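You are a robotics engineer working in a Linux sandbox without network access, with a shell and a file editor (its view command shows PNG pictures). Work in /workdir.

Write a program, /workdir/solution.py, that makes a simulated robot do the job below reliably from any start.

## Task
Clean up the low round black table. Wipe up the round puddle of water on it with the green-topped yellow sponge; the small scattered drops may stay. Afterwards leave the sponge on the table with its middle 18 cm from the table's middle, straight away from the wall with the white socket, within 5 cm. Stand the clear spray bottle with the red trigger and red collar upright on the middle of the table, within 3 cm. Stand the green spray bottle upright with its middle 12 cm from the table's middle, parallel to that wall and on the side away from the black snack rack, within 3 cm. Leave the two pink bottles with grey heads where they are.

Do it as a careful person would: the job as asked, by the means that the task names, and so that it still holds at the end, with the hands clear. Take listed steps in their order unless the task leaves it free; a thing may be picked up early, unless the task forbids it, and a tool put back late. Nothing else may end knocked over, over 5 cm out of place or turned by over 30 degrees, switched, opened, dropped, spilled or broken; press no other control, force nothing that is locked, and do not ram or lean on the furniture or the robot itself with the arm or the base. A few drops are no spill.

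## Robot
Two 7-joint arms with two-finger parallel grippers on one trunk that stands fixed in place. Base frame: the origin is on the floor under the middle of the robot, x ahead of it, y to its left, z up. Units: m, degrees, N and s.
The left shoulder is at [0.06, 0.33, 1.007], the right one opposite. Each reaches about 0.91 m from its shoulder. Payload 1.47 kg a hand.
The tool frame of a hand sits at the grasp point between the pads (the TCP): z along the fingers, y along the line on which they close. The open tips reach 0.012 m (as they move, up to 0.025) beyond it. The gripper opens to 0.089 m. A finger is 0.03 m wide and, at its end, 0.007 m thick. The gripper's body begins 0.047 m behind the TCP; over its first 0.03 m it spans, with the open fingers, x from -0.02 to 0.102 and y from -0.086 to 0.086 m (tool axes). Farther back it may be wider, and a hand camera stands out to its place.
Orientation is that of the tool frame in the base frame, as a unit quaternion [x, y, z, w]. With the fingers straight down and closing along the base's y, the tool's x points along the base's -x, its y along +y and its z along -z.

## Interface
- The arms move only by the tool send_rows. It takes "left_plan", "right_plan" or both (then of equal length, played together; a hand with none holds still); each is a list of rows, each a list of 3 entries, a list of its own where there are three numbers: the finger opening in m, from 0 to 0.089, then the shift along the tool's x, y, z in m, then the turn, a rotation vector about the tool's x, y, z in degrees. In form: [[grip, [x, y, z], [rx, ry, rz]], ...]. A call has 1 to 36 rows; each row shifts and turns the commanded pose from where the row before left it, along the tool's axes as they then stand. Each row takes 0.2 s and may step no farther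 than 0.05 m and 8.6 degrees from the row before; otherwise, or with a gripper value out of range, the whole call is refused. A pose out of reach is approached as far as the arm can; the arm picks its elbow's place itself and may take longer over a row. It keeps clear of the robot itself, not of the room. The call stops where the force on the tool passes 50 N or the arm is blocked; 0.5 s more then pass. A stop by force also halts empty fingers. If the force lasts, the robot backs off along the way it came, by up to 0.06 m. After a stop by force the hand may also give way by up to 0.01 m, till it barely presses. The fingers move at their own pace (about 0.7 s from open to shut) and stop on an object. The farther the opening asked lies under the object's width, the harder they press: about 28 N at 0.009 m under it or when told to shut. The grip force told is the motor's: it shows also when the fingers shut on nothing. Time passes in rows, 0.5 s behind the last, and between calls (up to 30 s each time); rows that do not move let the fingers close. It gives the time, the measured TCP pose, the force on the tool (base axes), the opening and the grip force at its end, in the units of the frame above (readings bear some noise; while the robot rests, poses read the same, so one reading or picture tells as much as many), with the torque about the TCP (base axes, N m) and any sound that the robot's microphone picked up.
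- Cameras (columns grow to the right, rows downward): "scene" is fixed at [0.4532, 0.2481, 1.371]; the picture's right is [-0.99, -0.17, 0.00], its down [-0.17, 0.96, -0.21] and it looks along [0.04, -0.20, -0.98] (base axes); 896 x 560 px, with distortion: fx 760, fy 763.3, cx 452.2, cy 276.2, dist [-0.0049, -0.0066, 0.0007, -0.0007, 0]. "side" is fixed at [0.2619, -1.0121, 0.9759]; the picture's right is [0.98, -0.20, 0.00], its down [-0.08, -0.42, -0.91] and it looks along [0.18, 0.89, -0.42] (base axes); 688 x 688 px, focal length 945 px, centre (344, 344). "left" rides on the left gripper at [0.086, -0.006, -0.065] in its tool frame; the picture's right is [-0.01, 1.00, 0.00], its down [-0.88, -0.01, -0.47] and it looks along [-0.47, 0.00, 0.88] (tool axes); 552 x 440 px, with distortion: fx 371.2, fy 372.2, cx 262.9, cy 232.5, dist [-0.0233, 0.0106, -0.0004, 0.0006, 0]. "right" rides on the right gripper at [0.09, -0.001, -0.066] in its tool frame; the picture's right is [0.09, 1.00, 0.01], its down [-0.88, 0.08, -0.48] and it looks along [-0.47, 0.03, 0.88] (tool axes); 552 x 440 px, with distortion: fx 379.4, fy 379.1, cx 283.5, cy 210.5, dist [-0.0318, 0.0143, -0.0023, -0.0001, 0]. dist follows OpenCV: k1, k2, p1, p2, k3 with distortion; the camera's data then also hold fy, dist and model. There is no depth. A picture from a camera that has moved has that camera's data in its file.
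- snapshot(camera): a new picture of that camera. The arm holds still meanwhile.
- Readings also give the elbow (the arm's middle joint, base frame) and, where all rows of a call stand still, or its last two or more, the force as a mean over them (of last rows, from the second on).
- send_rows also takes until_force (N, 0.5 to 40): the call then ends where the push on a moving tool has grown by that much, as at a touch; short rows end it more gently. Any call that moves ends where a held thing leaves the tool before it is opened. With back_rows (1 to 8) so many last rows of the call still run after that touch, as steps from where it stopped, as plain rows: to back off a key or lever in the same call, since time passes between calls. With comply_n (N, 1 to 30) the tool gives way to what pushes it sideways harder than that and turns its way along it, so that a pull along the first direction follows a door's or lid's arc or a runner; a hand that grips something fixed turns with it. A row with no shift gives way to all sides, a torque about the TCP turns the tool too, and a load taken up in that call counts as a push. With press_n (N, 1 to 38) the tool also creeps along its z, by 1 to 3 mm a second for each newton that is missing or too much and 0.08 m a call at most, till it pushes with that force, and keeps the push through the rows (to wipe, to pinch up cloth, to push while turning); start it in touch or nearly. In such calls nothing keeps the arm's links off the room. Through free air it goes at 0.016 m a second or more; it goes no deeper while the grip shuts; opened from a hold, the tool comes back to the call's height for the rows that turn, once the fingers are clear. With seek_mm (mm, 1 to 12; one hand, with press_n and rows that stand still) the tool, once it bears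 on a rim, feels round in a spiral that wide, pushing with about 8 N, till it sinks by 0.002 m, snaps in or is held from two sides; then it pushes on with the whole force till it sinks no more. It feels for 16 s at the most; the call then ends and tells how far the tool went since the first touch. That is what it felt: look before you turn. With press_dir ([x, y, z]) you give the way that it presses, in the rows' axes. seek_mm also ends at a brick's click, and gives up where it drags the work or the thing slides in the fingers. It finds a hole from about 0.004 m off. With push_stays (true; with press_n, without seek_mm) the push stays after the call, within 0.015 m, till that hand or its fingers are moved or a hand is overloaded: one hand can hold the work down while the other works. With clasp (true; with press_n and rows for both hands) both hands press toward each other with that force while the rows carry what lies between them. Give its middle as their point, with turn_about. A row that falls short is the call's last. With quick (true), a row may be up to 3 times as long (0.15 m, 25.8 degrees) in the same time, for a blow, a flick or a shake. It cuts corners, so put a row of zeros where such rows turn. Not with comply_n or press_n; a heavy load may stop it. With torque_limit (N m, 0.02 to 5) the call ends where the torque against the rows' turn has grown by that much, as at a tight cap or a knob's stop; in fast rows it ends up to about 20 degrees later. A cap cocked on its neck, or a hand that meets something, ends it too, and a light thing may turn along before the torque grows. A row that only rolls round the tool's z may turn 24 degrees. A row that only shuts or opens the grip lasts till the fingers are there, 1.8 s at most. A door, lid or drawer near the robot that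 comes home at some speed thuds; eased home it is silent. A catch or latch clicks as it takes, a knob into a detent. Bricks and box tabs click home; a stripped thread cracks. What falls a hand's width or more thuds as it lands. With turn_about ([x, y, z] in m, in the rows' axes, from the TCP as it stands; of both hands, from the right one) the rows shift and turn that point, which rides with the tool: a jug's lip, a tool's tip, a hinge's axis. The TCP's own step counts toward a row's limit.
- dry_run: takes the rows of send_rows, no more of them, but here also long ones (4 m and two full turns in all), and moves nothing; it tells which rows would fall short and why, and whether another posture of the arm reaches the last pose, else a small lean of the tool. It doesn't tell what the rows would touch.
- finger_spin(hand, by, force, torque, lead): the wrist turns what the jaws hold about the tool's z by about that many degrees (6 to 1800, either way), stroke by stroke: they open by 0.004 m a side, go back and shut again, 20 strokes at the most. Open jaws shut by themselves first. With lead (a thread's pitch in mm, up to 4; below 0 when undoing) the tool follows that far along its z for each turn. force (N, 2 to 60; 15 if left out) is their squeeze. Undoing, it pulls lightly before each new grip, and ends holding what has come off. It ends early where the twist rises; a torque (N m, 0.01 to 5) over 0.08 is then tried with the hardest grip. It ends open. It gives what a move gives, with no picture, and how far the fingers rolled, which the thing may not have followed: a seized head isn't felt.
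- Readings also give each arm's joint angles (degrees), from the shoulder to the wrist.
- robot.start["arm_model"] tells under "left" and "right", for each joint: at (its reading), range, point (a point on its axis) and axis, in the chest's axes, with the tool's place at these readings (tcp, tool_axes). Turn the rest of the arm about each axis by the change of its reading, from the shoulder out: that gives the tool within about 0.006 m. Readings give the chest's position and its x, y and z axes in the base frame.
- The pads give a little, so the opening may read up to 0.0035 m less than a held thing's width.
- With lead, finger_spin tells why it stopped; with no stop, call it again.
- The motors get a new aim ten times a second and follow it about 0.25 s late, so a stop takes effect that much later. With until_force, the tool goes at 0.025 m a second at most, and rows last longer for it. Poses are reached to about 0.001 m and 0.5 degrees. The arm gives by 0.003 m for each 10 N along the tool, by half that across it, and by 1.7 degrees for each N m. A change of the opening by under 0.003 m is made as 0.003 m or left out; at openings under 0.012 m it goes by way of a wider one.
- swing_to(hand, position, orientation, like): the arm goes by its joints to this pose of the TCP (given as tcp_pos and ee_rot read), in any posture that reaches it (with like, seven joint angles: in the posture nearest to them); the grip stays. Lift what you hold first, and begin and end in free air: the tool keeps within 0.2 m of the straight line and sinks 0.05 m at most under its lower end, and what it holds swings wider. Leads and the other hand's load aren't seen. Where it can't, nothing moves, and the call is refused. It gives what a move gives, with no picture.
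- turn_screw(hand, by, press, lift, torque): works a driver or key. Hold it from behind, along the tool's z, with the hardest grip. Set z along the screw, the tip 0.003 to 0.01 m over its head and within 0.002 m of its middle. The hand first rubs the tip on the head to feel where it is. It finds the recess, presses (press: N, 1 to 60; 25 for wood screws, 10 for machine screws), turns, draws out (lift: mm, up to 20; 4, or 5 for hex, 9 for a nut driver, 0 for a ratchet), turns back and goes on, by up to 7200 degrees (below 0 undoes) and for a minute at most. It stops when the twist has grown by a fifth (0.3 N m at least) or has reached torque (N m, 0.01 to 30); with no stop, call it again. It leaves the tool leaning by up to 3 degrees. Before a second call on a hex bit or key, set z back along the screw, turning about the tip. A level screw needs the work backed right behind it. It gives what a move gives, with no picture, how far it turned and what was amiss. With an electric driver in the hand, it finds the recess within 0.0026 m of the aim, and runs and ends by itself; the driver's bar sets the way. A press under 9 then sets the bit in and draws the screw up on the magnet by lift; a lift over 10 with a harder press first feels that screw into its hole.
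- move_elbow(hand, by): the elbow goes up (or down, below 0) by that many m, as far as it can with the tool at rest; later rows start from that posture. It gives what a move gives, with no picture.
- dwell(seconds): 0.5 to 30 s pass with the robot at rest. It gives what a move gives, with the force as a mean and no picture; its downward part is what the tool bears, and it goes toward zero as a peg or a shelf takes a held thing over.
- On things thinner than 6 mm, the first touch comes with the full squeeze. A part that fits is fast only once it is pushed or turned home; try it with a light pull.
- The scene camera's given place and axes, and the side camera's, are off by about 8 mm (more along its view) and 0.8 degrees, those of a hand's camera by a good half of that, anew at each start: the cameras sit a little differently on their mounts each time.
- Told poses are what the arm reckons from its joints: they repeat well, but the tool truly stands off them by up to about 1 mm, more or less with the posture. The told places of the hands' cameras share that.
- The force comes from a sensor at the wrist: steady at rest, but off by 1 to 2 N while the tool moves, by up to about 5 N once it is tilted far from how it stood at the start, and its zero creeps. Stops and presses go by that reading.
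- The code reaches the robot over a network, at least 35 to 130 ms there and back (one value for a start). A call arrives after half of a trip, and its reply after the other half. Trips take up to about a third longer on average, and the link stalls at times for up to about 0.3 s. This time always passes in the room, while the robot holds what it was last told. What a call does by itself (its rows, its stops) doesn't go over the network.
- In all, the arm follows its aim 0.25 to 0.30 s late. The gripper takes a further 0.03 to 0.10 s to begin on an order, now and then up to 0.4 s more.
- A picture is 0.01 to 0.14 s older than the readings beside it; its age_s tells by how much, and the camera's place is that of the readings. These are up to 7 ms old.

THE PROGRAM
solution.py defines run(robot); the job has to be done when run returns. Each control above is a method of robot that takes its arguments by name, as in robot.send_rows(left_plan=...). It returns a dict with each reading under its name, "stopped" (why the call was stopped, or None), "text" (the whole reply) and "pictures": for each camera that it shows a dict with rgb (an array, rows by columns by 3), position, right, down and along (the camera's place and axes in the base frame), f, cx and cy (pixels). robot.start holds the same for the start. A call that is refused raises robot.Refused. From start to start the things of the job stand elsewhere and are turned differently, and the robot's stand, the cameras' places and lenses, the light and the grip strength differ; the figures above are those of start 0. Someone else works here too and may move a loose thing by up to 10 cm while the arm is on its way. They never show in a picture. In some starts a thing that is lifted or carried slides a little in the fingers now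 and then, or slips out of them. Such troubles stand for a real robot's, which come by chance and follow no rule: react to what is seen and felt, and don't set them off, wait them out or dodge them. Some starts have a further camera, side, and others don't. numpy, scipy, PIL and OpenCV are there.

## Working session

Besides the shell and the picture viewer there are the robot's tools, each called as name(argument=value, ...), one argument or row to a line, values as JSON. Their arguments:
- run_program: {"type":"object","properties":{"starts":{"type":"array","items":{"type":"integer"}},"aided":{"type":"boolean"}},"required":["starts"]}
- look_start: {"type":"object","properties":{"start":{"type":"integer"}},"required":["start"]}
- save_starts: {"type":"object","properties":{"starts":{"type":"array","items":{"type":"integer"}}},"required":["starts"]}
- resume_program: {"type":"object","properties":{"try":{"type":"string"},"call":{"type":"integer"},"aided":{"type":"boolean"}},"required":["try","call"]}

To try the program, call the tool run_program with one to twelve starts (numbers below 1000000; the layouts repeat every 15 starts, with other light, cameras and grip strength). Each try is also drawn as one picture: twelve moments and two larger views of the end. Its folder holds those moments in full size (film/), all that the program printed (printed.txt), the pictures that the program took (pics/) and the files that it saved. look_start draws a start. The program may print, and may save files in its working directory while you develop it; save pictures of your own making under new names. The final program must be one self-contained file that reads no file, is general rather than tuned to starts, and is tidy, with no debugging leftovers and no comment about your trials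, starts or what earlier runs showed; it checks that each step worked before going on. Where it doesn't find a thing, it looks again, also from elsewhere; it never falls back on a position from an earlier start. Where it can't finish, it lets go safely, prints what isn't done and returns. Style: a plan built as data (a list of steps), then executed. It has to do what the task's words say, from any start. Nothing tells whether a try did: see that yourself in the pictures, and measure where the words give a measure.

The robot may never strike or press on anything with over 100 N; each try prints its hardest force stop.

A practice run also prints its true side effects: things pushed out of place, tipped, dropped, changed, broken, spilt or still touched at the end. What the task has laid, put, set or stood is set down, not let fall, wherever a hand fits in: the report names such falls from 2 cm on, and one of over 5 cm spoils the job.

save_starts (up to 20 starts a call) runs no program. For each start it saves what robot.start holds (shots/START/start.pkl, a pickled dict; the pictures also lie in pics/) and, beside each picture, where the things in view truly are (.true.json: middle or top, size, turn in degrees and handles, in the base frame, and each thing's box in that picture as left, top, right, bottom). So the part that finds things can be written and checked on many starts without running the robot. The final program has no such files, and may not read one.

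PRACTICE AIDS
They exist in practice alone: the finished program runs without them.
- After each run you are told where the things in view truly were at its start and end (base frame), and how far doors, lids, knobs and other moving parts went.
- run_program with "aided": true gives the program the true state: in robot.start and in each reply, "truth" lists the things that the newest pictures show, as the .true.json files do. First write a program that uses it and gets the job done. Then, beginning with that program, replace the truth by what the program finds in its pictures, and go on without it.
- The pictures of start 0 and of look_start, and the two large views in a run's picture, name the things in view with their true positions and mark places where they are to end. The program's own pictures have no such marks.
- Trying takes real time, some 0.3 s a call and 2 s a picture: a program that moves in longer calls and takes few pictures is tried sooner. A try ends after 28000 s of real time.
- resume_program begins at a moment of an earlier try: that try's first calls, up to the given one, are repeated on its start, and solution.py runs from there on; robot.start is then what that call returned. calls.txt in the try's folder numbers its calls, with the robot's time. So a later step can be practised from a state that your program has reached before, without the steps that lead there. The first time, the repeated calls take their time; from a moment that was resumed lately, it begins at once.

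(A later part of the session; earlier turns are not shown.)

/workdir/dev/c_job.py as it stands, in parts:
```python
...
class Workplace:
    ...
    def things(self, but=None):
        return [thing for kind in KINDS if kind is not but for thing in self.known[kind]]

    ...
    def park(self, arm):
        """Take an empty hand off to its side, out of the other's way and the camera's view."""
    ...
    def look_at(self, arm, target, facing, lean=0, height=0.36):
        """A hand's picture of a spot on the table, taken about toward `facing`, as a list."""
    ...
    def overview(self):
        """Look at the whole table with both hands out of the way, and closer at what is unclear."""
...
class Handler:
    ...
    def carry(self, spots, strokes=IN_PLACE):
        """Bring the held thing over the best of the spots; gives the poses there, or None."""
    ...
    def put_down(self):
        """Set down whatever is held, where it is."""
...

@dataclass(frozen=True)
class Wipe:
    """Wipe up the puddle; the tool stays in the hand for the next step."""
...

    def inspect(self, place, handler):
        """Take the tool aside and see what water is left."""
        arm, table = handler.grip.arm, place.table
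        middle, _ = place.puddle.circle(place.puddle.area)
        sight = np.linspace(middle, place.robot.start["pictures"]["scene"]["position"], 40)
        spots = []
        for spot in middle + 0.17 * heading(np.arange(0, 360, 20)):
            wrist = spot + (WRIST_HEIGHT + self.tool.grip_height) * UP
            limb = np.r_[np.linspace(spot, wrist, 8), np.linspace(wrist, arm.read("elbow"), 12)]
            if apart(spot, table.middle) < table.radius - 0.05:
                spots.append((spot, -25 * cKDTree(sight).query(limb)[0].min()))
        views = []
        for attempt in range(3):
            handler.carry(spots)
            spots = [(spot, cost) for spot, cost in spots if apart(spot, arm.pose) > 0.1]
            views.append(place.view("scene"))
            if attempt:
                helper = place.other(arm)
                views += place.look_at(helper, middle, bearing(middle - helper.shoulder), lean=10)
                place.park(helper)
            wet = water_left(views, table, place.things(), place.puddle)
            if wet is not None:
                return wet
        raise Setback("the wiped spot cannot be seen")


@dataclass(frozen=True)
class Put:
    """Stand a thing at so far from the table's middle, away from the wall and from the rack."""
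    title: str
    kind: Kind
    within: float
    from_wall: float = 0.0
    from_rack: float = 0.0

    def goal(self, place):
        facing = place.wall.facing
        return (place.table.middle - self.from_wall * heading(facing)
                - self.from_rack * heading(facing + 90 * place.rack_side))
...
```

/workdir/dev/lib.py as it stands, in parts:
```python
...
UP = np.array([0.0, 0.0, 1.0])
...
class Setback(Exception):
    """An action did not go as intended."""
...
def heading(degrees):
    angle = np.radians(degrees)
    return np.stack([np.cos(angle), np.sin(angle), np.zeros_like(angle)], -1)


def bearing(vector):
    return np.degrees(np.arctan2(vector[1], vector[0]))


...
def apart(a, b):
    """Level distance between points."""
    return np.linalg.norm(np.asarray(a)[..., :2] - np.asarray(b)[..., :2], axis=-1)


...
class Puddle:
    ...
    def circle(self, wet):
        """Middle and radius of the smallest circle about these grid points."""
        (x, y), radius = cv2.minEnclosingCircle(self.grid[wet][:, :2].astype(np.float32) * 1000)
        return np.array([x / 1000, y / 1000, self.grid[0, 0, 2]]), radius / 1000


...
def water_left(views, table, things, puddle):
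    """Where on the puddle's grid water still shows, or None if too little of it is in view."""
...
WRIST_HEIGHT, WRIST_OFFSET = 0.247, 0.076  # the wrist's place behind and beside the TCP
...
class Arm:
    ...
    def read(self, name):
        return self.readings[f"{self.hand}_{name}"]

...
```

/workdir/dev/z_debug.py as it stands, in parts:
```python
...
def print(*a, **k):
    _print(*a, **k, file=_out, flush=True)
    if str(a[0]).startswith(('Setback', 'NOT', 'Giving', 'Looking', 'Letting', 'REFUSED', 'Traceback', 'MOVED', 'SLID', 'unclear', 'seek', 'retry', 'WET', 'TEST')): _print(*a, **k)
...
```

```bash
cd /workdir/dev && cat a_see.py
```

```text
"""Clean up the low round table: wipe up the puddle, then put the sponge and two bottles in place.

The program surveys the room, builds the plan as a list of steps and carries it out. It checks
every step by camera and repeats what does not hold. Lengths are in m, angles in degrees.
"""
from collections import Counter
from contextlib import suppress
from copy import copy
from dataclasses import dataclass, replace
from itertools import product
from operator import itemgetter

import cv2
import numpy as np
from scipy.optimize import least_squares
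from scipy.spatial import ConvexHull, cKDTree
from scipy.spatial.transform import Rotation

HANDS = ("left", "right")
UP = np.array([0.0, 0.0, 1.0])
TABLE_RADIUS = 0.35  # nominal; the rim is measured
SCORE = COST = itemgetter(0)  # sort key of rated options


class Setback(Exception):
    """An action did not go as intended."""


# ------------------------------------------------------------------------------------ geometry

def heading(degrees):
    angle = np.radians(degrees)
    return np.stack([np.cos(angle), np.sin(angle), np.zeros_like(angle)], -1)


def bearing(vector):
    return np.degrees(np.arctan2(vector[1], vector[0]))


def wrap(degrees, period=360):
    return (degrees + period / 2) % period - period / 2


def apart(a, b):
    """Level distance between points."""
    return np.linalg.norm(np.asarray(a)[..., :2] - np.asarray(b)[..., :2], axis=-1)


def turned(yaw, pitch=0.0):
    """Rotation matrix for a turn about the vertical, then about the turned y axis."""
    (cz, cy), (sz, sy) = np.cos(np.radians([yaw, pitch])), np.sin(np.radians([yaw, pitch]))
    return np.array([[cz * cy, -sz, cz * sy], [sz * cy, cz, sz * sy], [-sy, 0.0, cy]])


def level_grid(middle, half, step):
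    ticks = np.arange(-round(half / step), round(half / step) + 1) * step
    x, y = np.meshgrid(ticks, ticks)
    return np.stack([x, y, np.zeros_like(x)], -1) + middle


def block(xs, ys, zs):
    return np.array(list(product(xs, ys, zs)), float)


def lathe(*rings, sides=20):
    """Corners of a round solid, given as (height, radius) rings."""
    return np.vstack([r * heading(np.arange(sides) * 360 / sides) + z * UP for z, r in rings])


def slab(half_width, *outline):
    """Corners of a flat-sided solid, given as its (x, z) outline."""
    return np.array([(x, y, z) for x, z in outline for y in (-half_width, half_width)])


def surface_points(corners, spacing=0.01):
    """Points spread over the surface of a convex solid."""
    shares = np.array([(a, b, 12 - a - b) for a in range(13) for b in range(13 - a)]) / 12
    points = (shares @ corners[ConvexHull(corners).simplices]).reshape(-1, 3)
    return points[np.unique(np.round(points / spacing), axis=0, return_index=True)[1]]


# ------------------------------------------------------------------------- what things look like

PLAIN, PALE, PALE_BEYOND, BLUSH, PEACH, RED, YELLOW, GREEN, TEAL, HIDDEN = COLOURS = range(10)


def agreement_table():
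    """What a pixel counts for a model, by the colour expected (row) and seen (column)."""
    table = np.full((len(COLOURS), len(COLOURS)), -0.4)
    table[:, PLAIN] = -1
    np.fill_diagonal(table, 1)
    table[PALE, PALE_BEYOND] = 0.2
    table[[BLUSH, TEAL], PALE] = -0.1
    table[RED, RED] = table[PEACH, PEACH] = 2
    table[PLAIN] = table[:, HIDDEN] = 0
    return table


AGREEMENT = agreement_table()


class Kind:
    """A kind of thing: coloured convex parts about its foot, and how it is held from above.

    The first part is the body, by whose colour it is sought; `marks` have to be seen as well.
    """

    def __init__(self, name, parts, marks=(), period=360, count=1,
                 grip_height=0.0, grip_width=0.0, squeeze=0.0, opening=0.0,
                 leans=(30, 20, 10, 0, -10, -20, -30, -40, -50), shifts=(0.003,),
                 skews=(0, 20, -20, 40, -40)):
        self.name, self.marks, self.period, self.count = name, marks, period, count
        self.grip_height, self.grip_width = grip_height, grip_width
        self.squeeze, self.opening = squeeze, opening
        self.holds = list(product(leans, shifts, skews))
        self.colours = [colour for colour, _ in parts]
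        self.corners = np.vstack([corners for _, corners in parts])
        self.splits = np.cumsum([len(corners) for _, corners in parts])[:-1]
        self.surface = np.vstack([surface_points(corners) for _, corners in parts])
        self.nearest = cKDTree(self.surface)
        self.rising = np.argsort([corners[:, 2].max() for _, corners in parts])


def slim_sprayer(trim):
    """Parts of the slim-headed spray bottle; x points to the nozzle."""
    return [
        (BLUSH, lathe((0, .033), (.012, .038), (.04, .039), (.07, .034), (.1, .025), (.122, .016))),
        (trim, lathe((.126, .017), (.142, .017))),
        (PALE, lathe((.142, .014), (.167, .009))),
        (trim, slab(.005, (.035, .168), (.047, .168), (.063, .112), (.059, .111), (.036, .145))),
        (trim, slab(.007, (.048, .169), (.048, .183), (.066, .181), (.066, .171))),
        (PALE, slab(.008, (-.03, .17), (-.029, .176), (-.015, .184), (.005, .187), (.03, .188),
                    (.048, .184), (.048, .168))),
    ]


SPONGE = Kind("sponge", [
    (GREEN, block((-.045, .045), (-.03, .03), (.024, .032))),
    (YELLOW, block((-.045, .045), (-.03, .03), (.002, .024))),
], period=180, grip_height=0.032, grip_width=0.06, squeeze=0.048, opening=0.085,
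    leans=(15, 0, -15, -30), shifts=(0, 0.02, -0.02), skews=(0, 15, -15))
CLEAR_BOTTLE = Kind("clear spray bottle", slim_sprayer(RED), marks=(RED,),
                    grip_height=0.181, grip_width=0.019, opening=0.08)
GREEN_BOTTLE = Kind("green spray bottle", [
    (TEAL, lathe((0, .037), (.01, .041), (.04, .039), (.07, .034), (.1, .026), (.14, .016))),
    (PALE, slab(.005, (.037, .17), (.051, .17), (.067, .115), (.063, .114), (.038, .148))),
    (PALE, slab(.007, (.053, .176), (.053, .19), (.07, .188), (.07, .178))),
    (PALE, slab(.0128, (-.038, .174), (-.034, .184), (-.016, .196), (.02, .199), (.05, .194),
                (.053, .17), (.016, .156), (-.015, .156))),
], grip_height=0.184, grip_width=0.025, opening=0.08, skews=(0, 20, -20))
PINK_BOTTLE = Kind("pink bottle", slim_sprayer(PEACH), marks=(PEACH,), count=2)
KINDS = (SPONGE, CLEAR_BOTTLE, GREEN_BOTTLE, PINK_BOTTLE)


@dataclass(frozen=True, eq=False)
class Thing:
    kind: Kind
    foot: np.ndarray
    yaw: float = 0.0
    scale: float = 1.0

    def placed(self, points):
        return self.foot + self.scale * points @ turned(self.yaw).T

    def distance(self, points):
        """From its surface to the nearest of these points, up to 5 cm."""
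        local = (points - self.foot) @ turned(self.yaw)
        return self.kind.nearest.query(local, distance_upper_bound=0.05)[0].min()

    def nudged(self, along, across, turn, growth):
        return Thing(self.kind, self.foot + turned(self.yaw) @ [along, across, 0],
                     self.yaw + turn, self.scale + growth)


@dataclass(frozen=True, eq=False)
class Table:
    middle: np.ndarray
    radius: float = TABLE_RADIUS


@dataclass(frozen=True, eq=False)
class Wall:
    foot: np.ndarray  # its point on the floor nearest to the table's middle
    facing: float  # the bearing from the table to the wall

    def gap(self, points):
        return (self.foot - points) @ heading(self.facing)


# -------------------------------------------------------------------------------------- pictures

class View:
    """A picture with its camera. `free` marks the pixels that the robot does not cover."""

    def __init__(self, name, picture):
        self.name = name
        self.rgb = cv2.GaussianBlur(np.asarray(picture["rgb"], np.float32), (0, 0), 0.8)
        self.grey = self.rgb.mean(2)
        self.tone = np.log(self.grey + 8)
        self.free = np.ones(self.grey.shape, np.uint8)
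        self.colours = self.edges = None
        self.focal = np.array([picture["f"], picture.get("fy", picture["f"])])
        self.centre = np.array([picture["cx"], picture["cy"]])
        self.dist = np.asarray(picture.get("dist", np.zeros(5)), float)
        self.place = self.told_place = np.asarray(picture["position"], float)
        self.axes = self.told_axes = Rotation.from_matrix(
            [picture[axis] for axis in ("right", "down", "along")]).as_matrix()

    def remount(self, error):
        """Correct the told camera pose by a shift and a rotation vector in its own axes."""
        self.place = self.told_place + error[:3] @ self.told_axes
        self.axes = Rotation.from_rotvec(error[3:]).as_matrix() @ self.told_axes

    def bend(self, xy):
        k1, k2, p1, p2, k3 = self.dist
        x, y = xy[..., 0], xy[..., 1]
        r2 = np.minimum(x * x + y * y, 1.5)
        gain = 1 + r2 * (k1 + r2 * (k2 + r2 * k3))
        return np.stack([x * gain + 2 * p1 * x * y + p2 * (r2 + 2 * x * x),
                         y * gain + 2 * p2 * x * y + p1 * (r2 + 2 * y * y)], -1)

    def project(self, points):
        local = (points - self.place) @ self.axes.T
        xy = np.clip(local[..., :2] / np.maximum(local[..., 2:], 1e-4), -30, 30)
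        return self.bend(xy) * self.focal + self.centre

    def on_level(self, pixels, z):
        """Where the rays through these pixels meet the level plane at height z."""
        xy = bent = (pixels - self.centre) / self.focal
        for _ in range(3):
            xy = xy + bent - self.bend(xy)
        rays = xy @ self.axes[:2] + self.axes[2]
        return self.place + rays * (z - self.place[2]) / np.minimum(rays[..., 2:], -1e-6)

    def sample(self, points, *images):
        """Each image's values at a two-dimensional array of points in the room."""
        pixels = self.project(points).astype(np.float32)
        return [cv2.remap(image, pixels, None, cv2.INTER_LINEAR) for image in images]

    def uncovered(self, solids, margin=0):
        """The free pixels that none of these convex solids covers."""
        free = self.free.copy()
        for corners in solids:
            ahead = corners[(corners - self.place) @ self.axes[2] > 0.02]
            if len(ahead) > 2:
                cv2.fillConvexPoly(free, cv2.convexHull(self.project(ahead).astype(np.int32)), 0)
        return cv2.erode(free, np.ones((2 * margin + 1,) * 2), borderValue=0)

    def without(self, things):
        """A copy in which these things count as cover."""
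        view = copy(self)
        view.free = self.uncovered(solids_of(things), 2)
        view.colours = np.where(view.free, self.colours, np.uint8(HIDDEN))
        return view

    def name_colours(self, white, table):
        """Sort the pixels into the named colours, given what white looks like to the camera."""
        hue, saturation, value = cv2.split(
            cv2.cvtColor((self.rgb / white).astype(np.float32), cv2.COLOR_RGB2HSV))
        top = table.middle + lathe((0, table.radius), sides=90)
        beyond = self.uncovered([top]) > 0
        pale = (value > 0.55) & (saturation < 0.3)
        self.colours = np.where(pale, np.where(beyond, PALE_BEYOND, PALE), PLAIN).astype(np.uint8)
        for colour, low, high, least in ((BLUSH, -35, 45, 0.07), (PEACH, 14, 36, 0.28),
                                         (RED, -20, 18, 0.52), (YELLOW, 36, 85, 0.28),
                                         (GREEN, 85, 156, 0.22), (TEAL, 156, 200, 0.2)):
            self.colours[((hue - low) % 360 < high - low) & (saturation > least)
                         & (saturation * value > 0.025 + 0.22 * least)] = colour
        self.colours[self.free == 0] = HIDDEN
        slope = np.hypot(*gradients(self.tone))
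        self.edges = np.minimum(slope / 0.04, 1) * self.free


def gradients(image):
    return [cv2.Sobel(image, cv2.CV_32F, *order) / 8 for order in ((1, 0), (0, 1))]


def disc(diameter):
    return cv2.getStructuringElement(cv2.MORPH_ELLIPSE, (diameter, diameter))


def dark_disc_votes(tone, free, radius, slack, full):
    """For each pixel, how well the picture brightens outward on a ring about it (-1 to 1)."""
    gx, gy = gradients(tone)
    weight = cv2.erode(free, np.ones((5, 5))) / np.maximum(np.hypot(gx, gy), full)
    size = int(radius + 2 * slack + 1)
    y, x = np.mgrid[-size:size + 1, -size:size + 1]
    r = np.hypot(x, y) + 1e-6
    ring = np.exp(-0.5 * ((r - radius) / slack) ** 2)
    ring /= ring.sum() * r
    return sum(cv2.filter2D(g * weight, -1, ring * d, borderType=cv2.BORDER_CONSTANT)
               for g, d in ((gx, x), (gy, y)))


def solids_of(things):
    return [part for thing in things
            for part in np.split(thing.placed(thing.kind.corners), thing.kind.splits)]


# ------------------------------------------------------------------------- the table and the room

def find_table(views):
    """The dark round top, to about 2 cm, or None."""
    best, table, step = 0.2, None, 0.008
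    for z in np.arange(0.18, 0.46, 0.015):
        grid = level_grid([0.55, 0, z], 0.95, step)
        votes = sum(dark_disc_votes(*v.sample(grid, v.tone, v.free), TABLE_RADIUS / step, 1.2, 0.12)
                    for v in views)
        if votes.max() > best:
            best, table = votes.max(), Table(grid.reshape(-1, 3)[votes.argmax()])
    return table


def measure_rim(views, table):
    """The table as a circle fitted to the rim of its top."""
    outward = heading(np.arange(0, 360, 2.0))
    for band in (0.04, 0.012):
        radii = table.radius + np.arange(-band, band, 0.001)
        spokes = table.middle + outward[:, None] * radii[:, None]
        rim = []
        for view in views:
            tone, free = view.sample(spokes, view.tone, view.uncovered([], 2))
            rise = tone[:, 6:] - tone[:, :-6]
            top_edge = outward @ (view.place - table.middle) < table.radius
            usable = free.all(1) & (rise.max(1) > 0.25) & top_edge
            rim.append(spokes[usable, rise.argmax(1)[usable] + 3])
        rim = np.vstack(rim)
        if len(rim) < 60:
            raise Setback("too little of the table's rim is in view")
        x, y, radius = least_squares(lambda c: apart(rim, c) - c[2],
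                                     [*table.middle[:2], table.radius],
                                     loss="cauchy", f_scale=band / 10).x
        table = Table(np.array([x, y, table.middle[2]]), radius)
    return table


def find_drops(view, table):
    """The pixel middles of the small bright drops on the table, and their colour."""
    size = int(0.025 * view.focal[0] / (view.place[2] - table.middle[2])) | 1
    ground = cv2.morphologyEx(view.grey, cv2.MORPH_OPEN, np.ones((size, size)))
    bright = (view.grey > 1.8 * ground + 22).astype(np.uint8)
    _, labels, stats, middles = cv2.connectedComponentsWithStats(bright)
    span, area = stats[:, 2:4].max(1), stats[:, 4]
    keep = ((apart(view.on_level(middles, table.middle[2]), table.middle) < table.radius - 0.02)
            & (area >= 5) & (span < size) & (area > 0.3 * span ** 2))
    keep[labels[view.uncovered([], 1) == 0]] = keep[0] = False
    if keep.sum() < 25:
< truncated lines 348-381 >
        return sum(votes), x, np.vstack([layer + shift for layer, shift in zip(layers, shifts)])

    def misfit(x, a, b, near):
        spots = np.vstack(lay(x))
        gaps = (spots[a] - spots[b])[:, :2]
        gaps /= (1 + (gaps ** 2).sum(1, keepdims=True) / (near / 3) ** 2) ** 0.4
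        return np.r_[gaps.ravel() * 1e4 / np.sqrt(len(a)), x[1:] / spread]

    heights = table.middle[2] + np.arange(-0.04, 0.041, 0.008)
    _, x, spots = max(map(overlay, heights), key=SCORE)
    for near in (0.005, 0.004, 0.003, 0.002):
        pairs = cKDTree(spots).query_pairs(near, output_type="ndarray")
        a, b = pairs[owner[pairs[:, 0]] != owner[pairs[:, 1]]].T
        if len(np.union1d(a, b)) < 0.4 * len(spots):
            raise Setback("the cameras' pictures of the table do not match")
        x = least_squares(misfit, x, x_scale=0.01, max_nfev=15, args=(a, b, near)).x
        spots = np.vstack(lay(x))
    return x[0], dict(zip(names, x[1:].reshape(-1, 6)))


def past_table(view, table, things=()):
    """The free pixels that show the room beside the table."""
    top = table.middle + lathe((0, table.radius + 0.02), (-0.03, table.radius + 0.02), sides=60)
    return view.uncovered([top, *PEDESTAL, *solids_of(things)], 3)


def black_level(view, table):
    """The tone of the black table in this view, or None where it is not seen."""
    grid = level_grid(table.middle, 0.68 * table.radius, 0.01)
    tone, free = view.sample(grid, view.tone, view.free)
    return np.median(tone[free > 0]) if free.sum() > 100 else None


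def find_walls(views, table):
    """Walls near the table, the clearest first, by their skirting: an unbroken black band."""
    facings = np.arange(0, 360, 1.0)
    distances = table.radius + np.arange(-0.03, 0.3, 0.005)
    below = table.middle * [1, 1, 0]
    lines = (below + 0.035 * UP + heading(facings)[:, None, None] * distances[:, None, None]
             + heading(facings + 90)[:, None, None] * np.arange(-1, 1, 0.025)[:, None])
    score = np.zeros(lines.shape[:2])
    for view in views:
        black = black_level(view, table)
        if black is None:
            continue
        room = past_table(view, table) > 0
        width = int(0.1 * view.focal[0] / view.place[2]) | 1
        around = cv2.morphologyEx(view.tone, cv2.MORPH_CLOSE, np.ones((width, width)))
        band = (around - view.tone > 0.3) & (around > black + 0.55)
        light = (view.tone > black + 0.55) & (np.ptp(view.rgb, axis=2) < 0.4 * view.grey)
        votes = room * np.where(band, 1, np.where(light, -1, 0))
        length = view.sample(lines.reshape(len(facings), -1, 3), votes.astype(np.float32))[0]
        length = 0.025 * length.reshape(lines.shape[:3]).sum(2)
        score += cv2.blur(cv2.dilate(length, np.ones((3, 7))), (5, 3))
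    walls, least = [], max(0.12, score.max() / 2)
    while score.max() > least:
        i, j = np.unravel_index(score.argmax(), score.shape)
        walls.append(Wall(below + heading(facings[i]) * distances[j], facings[i]))
        walls[-1].__dict__['score'] = score.max() #DEBUG
        score[abs(wrap(facings - facings[i])) < 45] = 0
    return walls


def socket_likeness(views, table, wall, things):
    """How clearly a small, light square stands out on this wall (0 to 1)."""
    step, half = 0.004, 11
    along, z = np.meshgrid(np.arange(-0.8, 0.8, step), np.arange(0.12, 0.6, step))
    face = wall.foot + along[..., None] * heading(wall.facing + 90) + z[..., None] * UP
    best = 0.0
    for view in views:
        tone, free = view.sample(face, view.tone, past_table(view, table, things))
        slopes, sides = np.abs(gradients(tone)), []
        for axis, slope, other in zip((1, 0), slopes, slopes[::-1]):
            edge = free * np.float32(slope > np.maximum(0.012, 2.5 * other))
            run = cv2.dilate(cv2.blur(edge, (1, 17) if axis else (17, 1)), disc(5))
            sides += [np.roll(run, shift, axis) for shift in (half, -half)]
        light = cv2.erode(tone, disc(2 * half + 9)) > np.percentile(view.tone, 90) - 1
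        best = max(best, (np.sort(sides, axis=0)[1] * light).max())
        m = np.sort(sides, axis=0)[1] * light; wall.__dict__.setdefault('socket', []).append((round(m.max(), 2), round(along.flat[m.argmax()], 2), round(z.flat[m.argmax()], 2))) #DEBUG
    return best


def beside_table(table, wall, side):
    """Floor points along the wall beside the table, to the left (1) or right (-1) facing it."""
    along, out = np.meshgrid(table.radius + np.arange(0.2, 0.65, 0.01), np.arange(0.04, 0.3, 0.01))
    return (wall.foot + side * along[..., None] * heading(wall.facing + 90)
            - out[..., None] * heading(wall.facing))


def find_rack_side(views, table, wall):
    """The side of the table on which the black rack hides the floor, or None if unclear."""
    dark, seen = {1: 0, -1: 0}, {1: 0, -1: 0}
    for view in views:
        black = black_level(view, table)
        if black is None:
            continue
        for side in seen:
            tone, free = view.sample(beside_table(table, wall, side), view.tone,
                                     past_table(view, table))
            dark[side] += np.count_nonzero(tone[free > 0] < black + 0.25)
            seen[side] += np.count_nonzero(free)
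    share = {side: dark[side] / (seen[side] + 100) for side in seen}
    wall.__dict__['rack'] = (share, seen) #DEBUG
    side = max(share, key=share.get)
    return side if share[side] > 0.25 + share[-side] else None


# ----------------------------------------------------------------------- the things on the table

NUDGES = np.diag([0.006, 0.006, 8, 0.02])  # steps of a fit: along, across, turn, growth


def compare(view, thing):
    """Draw the thing into the view: pixel counts by colour expected and seen, and edge support."""
    counts = np.zeros_like(AGREEMENT)
    corners = thing.placed(thing.kind.corners)
    pixels = view.project(corners)
    box = np.clip([pixels.min(0) - 2, pixels.max(0) + 3], 0, view.free.shape[::-1])
    (left, top), (right, bottom) = box.astype(int)
    if right - left < 3 or bottom - top < 3 or ((corners - view.place) @ view.axes[2]).min() < 0.02:
        return counts, 0.0
    drawn = np.zeros((bottom - top, right - left), np.uint8)
    parts = np.split(((pixels - (left, top)) * 16).astype(np.int32), thing.kind.splits)
    for i in thing.kind.rising:
        cv2.fillConvexPoly(drawn, cv2.convexHull(parts[i]), thing.kind.colours[i], shift=4)
    window = np.s_[top:bottom, left:right]
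    counts += cv2.calcHist([drawn, view.colours[window]], [0, 1], None,
                           counts.shape, [0, len(COLOURS)] * 2)
    counts[PLAIN] = counts[:, HIDDEN] = 0
    outline = cv2.morphologyEx(drawn, cv2.MORPH_GRADIENT, disc(3))
    return counts, cv2.mean(view.edges[window], outline)[0]


def footprint(view, thing):
    """About how many pixels the whole thing would cover in this view."""
    outline = cv2.convexHull(view.project(thing.placed(thing.kind.corners)).astype(np.float32))
    return max(cv2.contourArea(outline), 1.0)


def in_view(view, thing):
    return compare(view, thing)[0].sum() / footprint(view, thing)


def fit(views, thing, nudges=NUDGES, sizes=(1, 0.5, 0.25, 0.12)):
    """Nudge the thing till it agrees best with the views; gives the score and the thing."""
    upright = replace(thing, yaw=0.0)
    weights = [1 / footprint(view, upright) for view in views]

    def score(candidate):
        compared = [compare(view, candidate) for view in views]
        return (sum((counts * AGREEMENT).sum() * weight + 0.3 * edges
                    for (counts, edges), weight in zip(compared, weights))
                - 15 * (candidate.scale - 1) ** 2)

    best = score(thing)
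    for size in sizes:
        for _ in range(12):
            before = best
            for nudge, sign in product(nudges, (size, -size)):
                candidate = thing.nudged(*(sign * nudge))
                value = score(candidate)
                if value > best:
                    best, thing = value, candidate
            if best == before:
                break
    return best, thing


def evidence(views, thing):
    """Areas by colour expected and seen, summed over the views; a whole thing counts 1 in each."""
    return sum((compare(view, thing)[0] / footprint(view, thing) for view in views),
               np.zeros_like(AGREEMENT))


def confirmed(views, thing, expected=False):
    """Whether the views show the thing there; where it is not expected, its marks have to show."""
    areas, body, slack = evidence(views, thing), thing.kind.colours[0], 0.01 if expected else 0
    thing.__dict__['conf'] = [round(areas.sum(),2), round(areas[body, PLAIN] / (areas[body].sum() + 1e-9), 2)]+[round(areas[c, c] / (areas[c].sum()+1e-9),2) for c in (body, *thing.kind.marks)] #DEBUG
    shown = all(areas[c, c] + slack > 0.25 * areas[c].sum() for c in (body, *thing.kind.marks))
    return shown and areas.sum() > 0.4 and areas[body, PLAIN] < 0.45 * areas[body].sum()


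def gone(views, thing):
    """Whether the bare table shows where the thing was."""
    body = evidence(views, thing)[thing.kind.colours[0]]
    return body[PLAIN] > max(0.06, 0.45 * body.sum())


def colour_spots(views, table, colour):
    """The few spots on the table over which the views show the most of a colour."""
    step = 0.004
    grid = level_grid(table.middle, table.radius, step)
    hits, seen = np.sum([v.sample(grid + 0.03 * UP, np.float32(v.colours == colour), v.free)
                         for v in views], axis=0)
    share = cv2.GaussianBlur(hits / np.maximum(seen, 1), (0, 0), 0.02 / step)
    share[apart(grid, table.middle) > table.radius] = 0
    spots = []
    while share.max() > 0.2 and len(spots) < 5:
        spots.append(grid.reshape(-1, 3)[share.argmax()])
        share[apart(grid, spots[-1]) < 0.07] = 0
    return spots


def find_things(views, table, kind, known=()):
    """The things of this kind that stand on the table.

    A known thing keeps its pose unless the views speak against it.
    """
    searches = [[Thing(kind, spot, yaw) for yaw in range(0, kind.period, 20)]
                for spot in colour_spots(views, table, kind.colours[0])]
    found = []
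    for guesses in searches + [[old] for old in known]:
        near = [view for view in views if in_view(view, guesses[0]) > 0.15]
        tries = sorted((fit(near, guess, NUDGES[:2], (1,)) for guess in guesses), key=SCORE)
        score, thing = max((fit(near, start) for _, start in tries[-3:]), key=SCORE)
        old = next((old for old in known if apart(old.foot, thing.foot) < 0.04), None)
        if old:
            doubt = 0.04 + 0.8 * max(0, 0.85 - evidence(near, old).sum())
            thing = old if fit(near, old, sizes=())[0] > score - doubt else thing
        if confirmed(near, thing, expected=bool(old)):
            found.append((score / len(near), thing))
    hidden = [old for old in known if not gone(views, old)]
    things = []
    for thing in [thing for _, thing in sorted(found, key=SCORE, reverse=True)] + hidden:
        if all(apart(thing.foot, other.foot) > 0.06 for other in things):
            things.append(thing)
    return things[:kind.count]


@dataclass(frozen=True, eq=False)
class Puddle:
    """The puddle, with maps over a grid of points about it."""
    grid: np.ndarray
    area: np.ndarray
    drops: np.ndarray
    contrast: float  # how much lighter than the table it looks

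    def circle(self, wet):
        """Middle and radius of the smallest circle about these grid points."""
        (x, y), radius = cv2.minEnclosingCircle(self.grid[wet][:, :2].astype(np.float32) * 1000)
        return np.array([x / 1000, y / 1000, self.grid[0, 0, 2]]), radius / 1000


def bare_top(views, table, things, grid):
    """For each view, the tone over the grid and where it shows the table's top itself."""
    on_top = apart(grid, table.middle) < table.radius - 0.008
    for view in views:
        tone, free = view.sample(grid, view.tone, view.uncovered(solids_of(things), 4))
        yield tone, (free > 0) & on_top


def lightness(views, table, things, grid, dry):
    """How much lighter the top looks than a plane through its dry part; masked where unseen."""
    maps = []
    basis = np.dstack([grid[..., :2], np.ones(dry.shape)])
    for tone, seen in bare_top(views, table, things, grid):
        use = dry & seen
        if use.sum() < 0.3 * dry.sum():
            continue
        excess = tone - np.median(tone[use])
        for _ in range(3):
            plain = use & (abs(excess) < max(0.25, np.median(abs(excess[use]))))
            excess = tone - basis @ np.linalg.lstsq(basis[plain], tone[plain], rcond=None)[0]
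        maps.append(np.where(seen, excess, np.nan))
    return np.ma.median(np.ma.masked_invalid(maps or [np.full(dry.shape, np.nan)]), axis=0)


def lightest_patch(views, table, things):
    """The middle of the patch, far wider than a drop, that most outshines the top about it."""
    grid = level_grid(table.middle, table.radius, 0.003)
    rises = []
    for tone, seen in bare_top(views, table, things, grid):
        even = cv2.erode(tone * seen, disc(13))
        usable = np.float32(even > 0)
        ground = cv2.blur(even, (45, 45)) / np.maximum(cv2.blur(usable, (45, 45)), 1e-3)
        rises.append(np.ma.masked_where(usable == 0, even - ground))
    rise = cv2.GaussianBlur(np.ma.median(np.ma.stack(rises), axis=0).filled(0), (0, 0), 3)
    print('rise', rise.max().round(2), rise[apart(grid, grid.reshape(-1, 3)[rise.argmax()]) > 0.06].max().round(2)) #DEBUG
    return grid.reshape(-1, 3)[rise.argmax()]


def find_puddle(views, table, things):
    """The evenly lighter round patch on the top, or None."""
    middle = lightest_patch(views, table, things)
    grid = level_grid(middle, 0.12, 0.0015)
    out = apart(grid, middle)
    excess = lightness(views, table, things, grid, out > 0.08).filled(0).astype(np.float32)
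    even = cv2.morphologyEx(excess, cv2.MORPH_OPEN, disc(13))
    contrast = float(np.median(even[out < 0.02]))
    _, patches = cv2.connectedComponents(
        cv2.morphologyEx(np.uint8(even > 0.6 * contrast), cv2.MORPH_OPEN, disc(21)))
    area = patches == patches.flat[out.argmin()]
    print('contrast', round(contrast, 2), area.sum(), out[area].max().round(3)) #DEBUG
    if contrast < 0.2 or out[area].max() > 0.11:
        return None
    drops = cv2.dilate(np.uint8(excess - even > 0.2), disc(5)) > 0
    return Puddle(grid, area, drops, contrast)


def water_left(views, table, things, puddle):
    """Where on the puddle's grid water still shows, or None if too little of it is in view."""
    wiped = cv2.dilate(puddle.area.astype(np.uint8), disc(21)) > 0
    excess = lightness(views, table, things, puddle.grid, ~wiped & ~puddle.drops)
    if np.ma.getmaskarray(excess)[puddle.area].mean() > 0.05:
        return None
    wet = (excess.filled(0) > 0.6 * puddle.contrast) & wiped & ~puddle.drops
    return cv2.morphologyEx(wet.astype(np.uint8), cv2.MORPH_OPEN, disc(3)) > 0
```

```bash
cd /workdir/dev && cat z_debug.py build.py brief.py edit.py strip.py y_drill.py; ls /workdir; ls /workdir/* | head -80
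```

```text
# ---- development wrapper
import pickle as _pk, time as _time, traceback as _tb
np.set_printoptions(suppress=True, linewidth=200, legacy='1.25')
_run = run
class _Proxy:
    def __init__(self, robot):
        self._r = robot; self.start = robot.start; self.Refused = robot.Refused; self.log = [('start', {}, robot.start)]
    def __getattr__(self, name):
        def call(**k):
            try: r = getattr(self._r, name)(**k)
            except self.Refused as e:
                print('REFUSED', name, e); self.log.append((name, k, {'refused': str(e)})); raise
            self.log.append((name, k, r))
            for t in _T.values(): t['fresh'] = False
            for t in (r.get('truth') or []) if name == 'snapshot' else []:
                if t['name'] in ('sponge', 'clear spray bottle', 'green spray bottle'):
                    o = _T.get(t['name']); _T[t['name']] = t; t['fresh'] = True
                    if o and apart(o['centre'], t['centre']) > 0.005 and min(apart(t['centre'], a.pose) + (a.read('grip_force') < 2) for a in PLACE.arms) > 0.04: print('MOVED', t['name'], o['centre'], t['centre'], 'call', len(self.log) - 1)
            if name == 'send_rows':
                h = 'left' if 'left_plan' in k else 'right'
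                extra = [l[:80] for l in r['text'].split('\n') if not l.startswith(('left', 'right', 'chest', 'clock'))]
                print(f"  #{len(self.log)-1} t{r['clock']} {h[0]} n{len(k[h+'_plan'])}", np.round(r[h+'_tcp_pos'], 3), 'F', r[h+'_force'], 'w', r[h+'_gripper_width'], r[h+'_grip_force'], 'j', np.round(r[h+'_joint angles']).astype(int), extra or '')
            elif name == 'swing_to': print('  #swing', k['hand'], np.round(r[k['hand']+'_tcp_pos'], 3), np.round(r[k['hand']+'_joint angles']).astype(int), r['stopped'], 'gap', round(PLACE.wall.gap(np.array(k['position'])), 2))
            elif name == 'dry_run' and 'fall short' in r['text']: print('  #dry', r['text'][:150])
            return r
        return call
BIAS = PRELUDE = lambda *a: 0
_T = {}
def TRUTH(x):
    t = _T.get(x.kind.name)
    if t:
        d = (np.array(t['centre']) - x.foot - UP * (0.0135 if x.kind is SPONGE else 0.0705)) @ turned(x.yaw)
        print('SLID' if t.get('fresh') and (abs(d).max() > 0.006 or t.get('tilt', 0) > 3) else '   truth', x.kind.name, d.round(4), t.get('tilt'), round(wrap(t.get('yaw', x.yaw) - x.yaw, 180)), t.get('fresh'))
_out = open('trace.txt', 'w'); _print = print
def print(*a, **k):
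    _print(*a, **k, file=_out, flush=True)
    if str(a[0]).startswith(('Setback', 'NOT', 'Giving', 'Looking', 'Letting', 'REFUSED', 'Traceback', 'MOVED', 'SLID', 'unclear', 'seek', 'retry', 'WET', 'TEST')): _print(*a, **k)
def run(robot):
    p = _Proxy(robot); t = _time.process_time()
    try: _run(p)
    except Exception: print(_tb.format_exc())
    finally:
        P = PLACE
        print('END cpu', round(_time.process_time() - t), 'table', P.table and (P.table.middle.round(4), round(P.table.radius, 4)), 'wall', P.wall and (P.wall.facing, P.wall.__dict__.get('score'), P.wall.__dict__.get('rack')), 'side', P.rack_side)
        for x in P.things(): print('END', x.kind.name, x.foot.round(3), round(x.yaw), round(x.scale, 3))
        _pk.dump(p.log, open('log.pkl', 'wb'))
import sys
mode=sys.argv[1]
s=''.join(open('/workdir/dev/'+f).read() for f in ('a_see.py','b_body.py','c_job.py'))
open('/workdir/dev/lib.py','w').write(s+'\nSURVEY_ONLY=False\nBIAS=PRELUDE=lambda *a:0\nTRUTH=lambda *a:0\n')
if mode=='final': s=''.join(l for l in s.splitlines(True) if '#DEBUG' not in l)
else: s+=f"\nSURVEY_ONLY={mode=='survey'}\n"+open('/workdir/dev/z_debug.py').read()
compile(s,'s','exec')
if mode!='lib': open('/workdir/solution.py','w').write(s)
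import glob,re,sys
for f in sorted(glob.glob(f'/workdir/runs/{sys.argv[1]}_*/trace.txt')):
    held=None; out=[]; last=None; j5=0; dry=0; g=None; sw=[]
    for l in open(f):
        dry+='#dry' in l
        if '#swing' in l: sw.append(l.split()[1][0]+l.split('[')[2].split(']')[0].split()[4]+'/'+l.split()[-1])
        if l.startswith('grasp'):
            m=re.findall(r'-?\d+\.?\d*',l); g=f"{l.split()[1][0]}({float(m[3]):.0f},{float(m[4]):.0f} tw{m[10]} c{m[11]})"; j5=0
        m=re.match(r'  #\d+ t\S+ (\w) n\d+ \[(.*?)\].* w (\S+) (\S+) j \[(.*?)\]',l)
        if not m: continue
        z=float(m[2].split()[2]); F=float(m[4]); j5=max(j5,int(m[5].split()[4]),key=abs)
        if held is None and F>4: held=(z,m[1])
        elif held and m[1]==held[1] and F<2: out.append(f'{g} j5={j5} dz={round((last-held[0])*1000)}'); held=None
        if held and m[1]==held[1]: last=z
    print(f[18:-10],'dry',dry,'|',' | '.join(out),'|',' '.join(sw))
def sub(f, pairs):
    f='/workdir/dev/'+f
    s=open(f).read()
    for a,b in pairs:
        assert s.count(a)==1,(f,a,s.count(a))
        s=s.replace(a,b)
    open(f,'w').write(s)
import pickle,sys,numpy as np,cv2
log=pickle.load(open(f'/workdir/runs/{sys.argv[1]}/log.pkl','rb'))
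a,b=int(sys.argv[2]),int(sys.argv[3]); ims=[]
for i,(n,k,r) in enumerate(log):
    if a<=i<=b and n=='snapshot':
        im=cv2.resize(np.asarray(r['pictures'][k['camera']]['rgb'],np.uint8),(414,330),interpolation=cv2.INTER_AREA).copy()
        cv2.putText(im,f"{i} {k['camera']}",(5,18),0,0.6,(255,255,0),2); ims.append(im)
ims=ims[:9]
while len(ims)%3: ims.append(ims[0]*0)
cv2.imwrite(sys.argv[4],np.vstack([np.hstack(ims[i:i+3]) for i in range(0,len(ims),3)])[...,::-1])

# ---- drill: the robot rearranges the table itself, and the program is handed the stale places
def PRELUDE(place, handler):
    rng = np.random.default_rng(int(abs(place.robot.start['pictures']['scene']['position'][0]) * 1e6))
    puddle = place.puddle.circle(place.puddle.area)[0]
    stale = {}
    for kind in (GREEN_BOTTLE, CLEAR_BOTTLE, SPONGE):
        old = place.locate(kind)
        for _ in range(30):
            spot = old.foot + rng.uniform(0.03, 0.1) * heading(rng.uniform(0, 360))
            if apart(spot, place.table.middle) < 0.3 and apart(spot, puddle) > 0.09 and all(apart(spot, t.foot) > 0.1 for t in place.things(but=kind)):
                if handler.bring(kind, [(spot, 0)]):
                    stale[kind] = old; print('TEST shifted', kind.name, (spot - old.foot)[:2].round(3)); break
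    place.overview()
    locate = place.locate
    def stale_locate(kind):
        if kind in stale: place.known[kind] = [stale.pop(kind)]
        return locate(kind)
    place.locate = stale_locate
    for name in ('make_room', 'hand_over'):
        def wrapped(*a, f=getattr(handler, name), name=name):
            r = f(*a); print('TEST', name, a[0].name, r); return r
        setattr(handler, name, wrapped)
    # an empty hand midway: the thing is set down gently and the fingers shut above it
    todo = [KINDS[rng.integers(3)]]
    carry = handler.carry
    def emptied(spots, strokes=IN_PLACE):
        grip = handler.grip; arm = grip.arm
        if grip.thing.kind not in todo: return carry(spots, strokes)
        todo.clear()
        for share in (0.5, 0.3, 0.7, 0):
            if carry([(grip.thing.foot * (1 - share) + spots[0][0] * share, 0)]): break
        top = arm.pose; handler.touch_down(); o = arm.opening
        arm.set_opening(0.08); arm.move([raised(top, 0.01)], step=0.01); arm.set_opening(o)
        print('TEST empty hand', grip.thing.kind.name)
        handler.check_grip()
    handler.carry = emptied
__pycache__
dev
pics
runs
shots
solution.py
start0
/workdir/solution.py

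/workdir/__pycache__:
solution.cpython-313.pyc

/workdir/dev:
a.png
a_see.py
a_see.v1
b.png
b_body.py
b_body.v1
brief.py
build.py
c_job.py
c_job.v1
chk.py
common.py
cover.py
edit.py
ev.py
final_v1.py
floor.png
geo.py
hands.png
held.py
ik.py
lib.py
m0.pkl
p1.py
replay.py
scene0.png
scene12.png
scene18.png
scene6.png
score.py
side.png
strip.py
t1.py
t2.py
t3.py
t4.py
t5.py
t6.py
t7.py
t8.py
y_drill.py
z_debug.py

/workdir/pics:

/workdir/runs:
002_start0
003_start0
005_start1
006_start1
007_start0
007_start2
007_start3
007_start4
007_start5
007_start6
007_start7
008_start1000
008_start1001
008_start1002
008_start1003
008_start1004
008_start998
008_start999
009_start20116
009_start31207
009_start45318
009_start52229
010_start101
010_start102
010_start103
010_start104
010_start105
010_start106
```

```bash
cd /workdir/dev && cp c_job.py c_job.v2 && python3 - <<'EOF'
from edit import sub
s=open('c_job.py').read()
a=s.index('    def inspect(self, place, handler):')
b=s.index('@dataclass(frozen=True)\nclass Put:')
new='''    def inspect(self, place, handler):
        """What water is left, from as many pictures as it takes to see the whole spot."""
        views = []
        for view in self.looks(place, handler):
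            views.append(view)
            wet = water_left(views, place.table, place.things(), place.puddle)
            if wet is not None:
                return wet
        raise Setback("the wiped spot cannot be seen")

    def looks(self, place, handler):
        """Pictures of the wiped spot: the tool held aside, then set down, then from the hands."""
        middle, _ = place.puddle.circle(place.puddle.area)
        handler.carry(self.spots_aside(place, handler.grip.arm, middle))
        yield place.view("scene")
        print('retry look') #DEBUG
        handler.put_down()
        place.overview()
        yield place.view("scene")
        for veer, arm in product((0, 90, -90), place.arms):
            print('retry look by hand') #DEBUG
            views = place.look_at(arm, middle, bearing(middle - arm.shoulder) + veer)
            place.park(arm)
            yield from views

    def spots_aside(self, place, arm, middle):
        """Spots about the wiped one, the cheaper the less the arm hides it from there."""
        sight = cKDTree(np.linspace(middle, place.robot.start["pictures"]["scene"]["position"], 40))
        spots = []
        for spot in middle + 0.17 * heading(np.arange(0, 360, 20)):
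            wrist = spot + (WRIST_HEIGHT + self.tool.grip_height) * UP
            limb = np.r_[np.linspace(spot, wrist, 8), np.linspace(wrist, arm.read("elbow"), 12)]
            if apart(spot, place.table.middle) < place.table.radius - 0.05:
                spots.append((spot, -25 * sight.query(limb)[0].min()))
        return spots


'''
open('c_job.py','w').write(s[:a]+new+s[b:])
EOF
awk 'length>100 && !/#DEBUG/' c_job.py; grep -v '^  #' ../runs/014_start311014/trace.txt | cut -c1-160 | head -50
```

```text
rise 0.64 0.26
contrast 0.7 2536 0.051
grasp right [   0.511   -0.164    0.323 -244.      15.   ] -> [   0.382   -0.028    0.323 -244.      15.   ] twist 0 cost -0.18 fails 0
last look [-0.001  -0.0014  0.    ] 0.0
WET 105 of 2536
Setback in 'wipe up the puddle with the sponge': the wiped spot cannot be seen.
grasp right [   0.521   -0.189    0.323 -110.96     0.   ] -> [   0.347   -0.091    0.323 -110.96     0.   ] twist -180 cost 1.67 fails 0
last look [-0.0007  0.0002  0.    ] -1.0
wet 0 of 2536
grasp right [   0.666   -0.133    0.47  -219.04   -10.   ] -> [   0.553    0.089    0.47  -174.04   -10.   ] twist 0 cost 0.51 fails 0
last look [0.0004 0.0005 0.    ] -1.0
grasp left [  0.302   0.072   0.473 136.      0.   ] -> [  0.463   0.17    0.473 136.      0.   ] twist 0 cost -0.12 fails 0
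last look [-0.0005  0.0005  0.    ] 0.0
Done: wipe up the puddle with the sponge.
Done: leave the sponge 18 cm from the middle, away from the wall.
Done: stand the clear spray bottle on the middle.
Done: stand the green spray bottle 12 cm from the middle, away from the rack.
END cpu 46 table (array([0.5558, 0.0892, 0.29  ]), 0.3498) wall (49.0, 1.5510807149112225, ({1: 0.0, -1: 0.63544536271809}, {1: 1359, -1: 3167})) side -1
END sponge [ 0.437 -0.047  0.29 ] 71 1.025
END clear spray bottle [0.557 0.092 0.29 ] 186 0.987
END green spray bottle [0.466 0.168 0.29 ] 135 0.995
END pink bottle [0.786 0.182 0.29 ] 137 0.993
END pink bottle [0.638 0.317 0.29 ] 136 0.992
```

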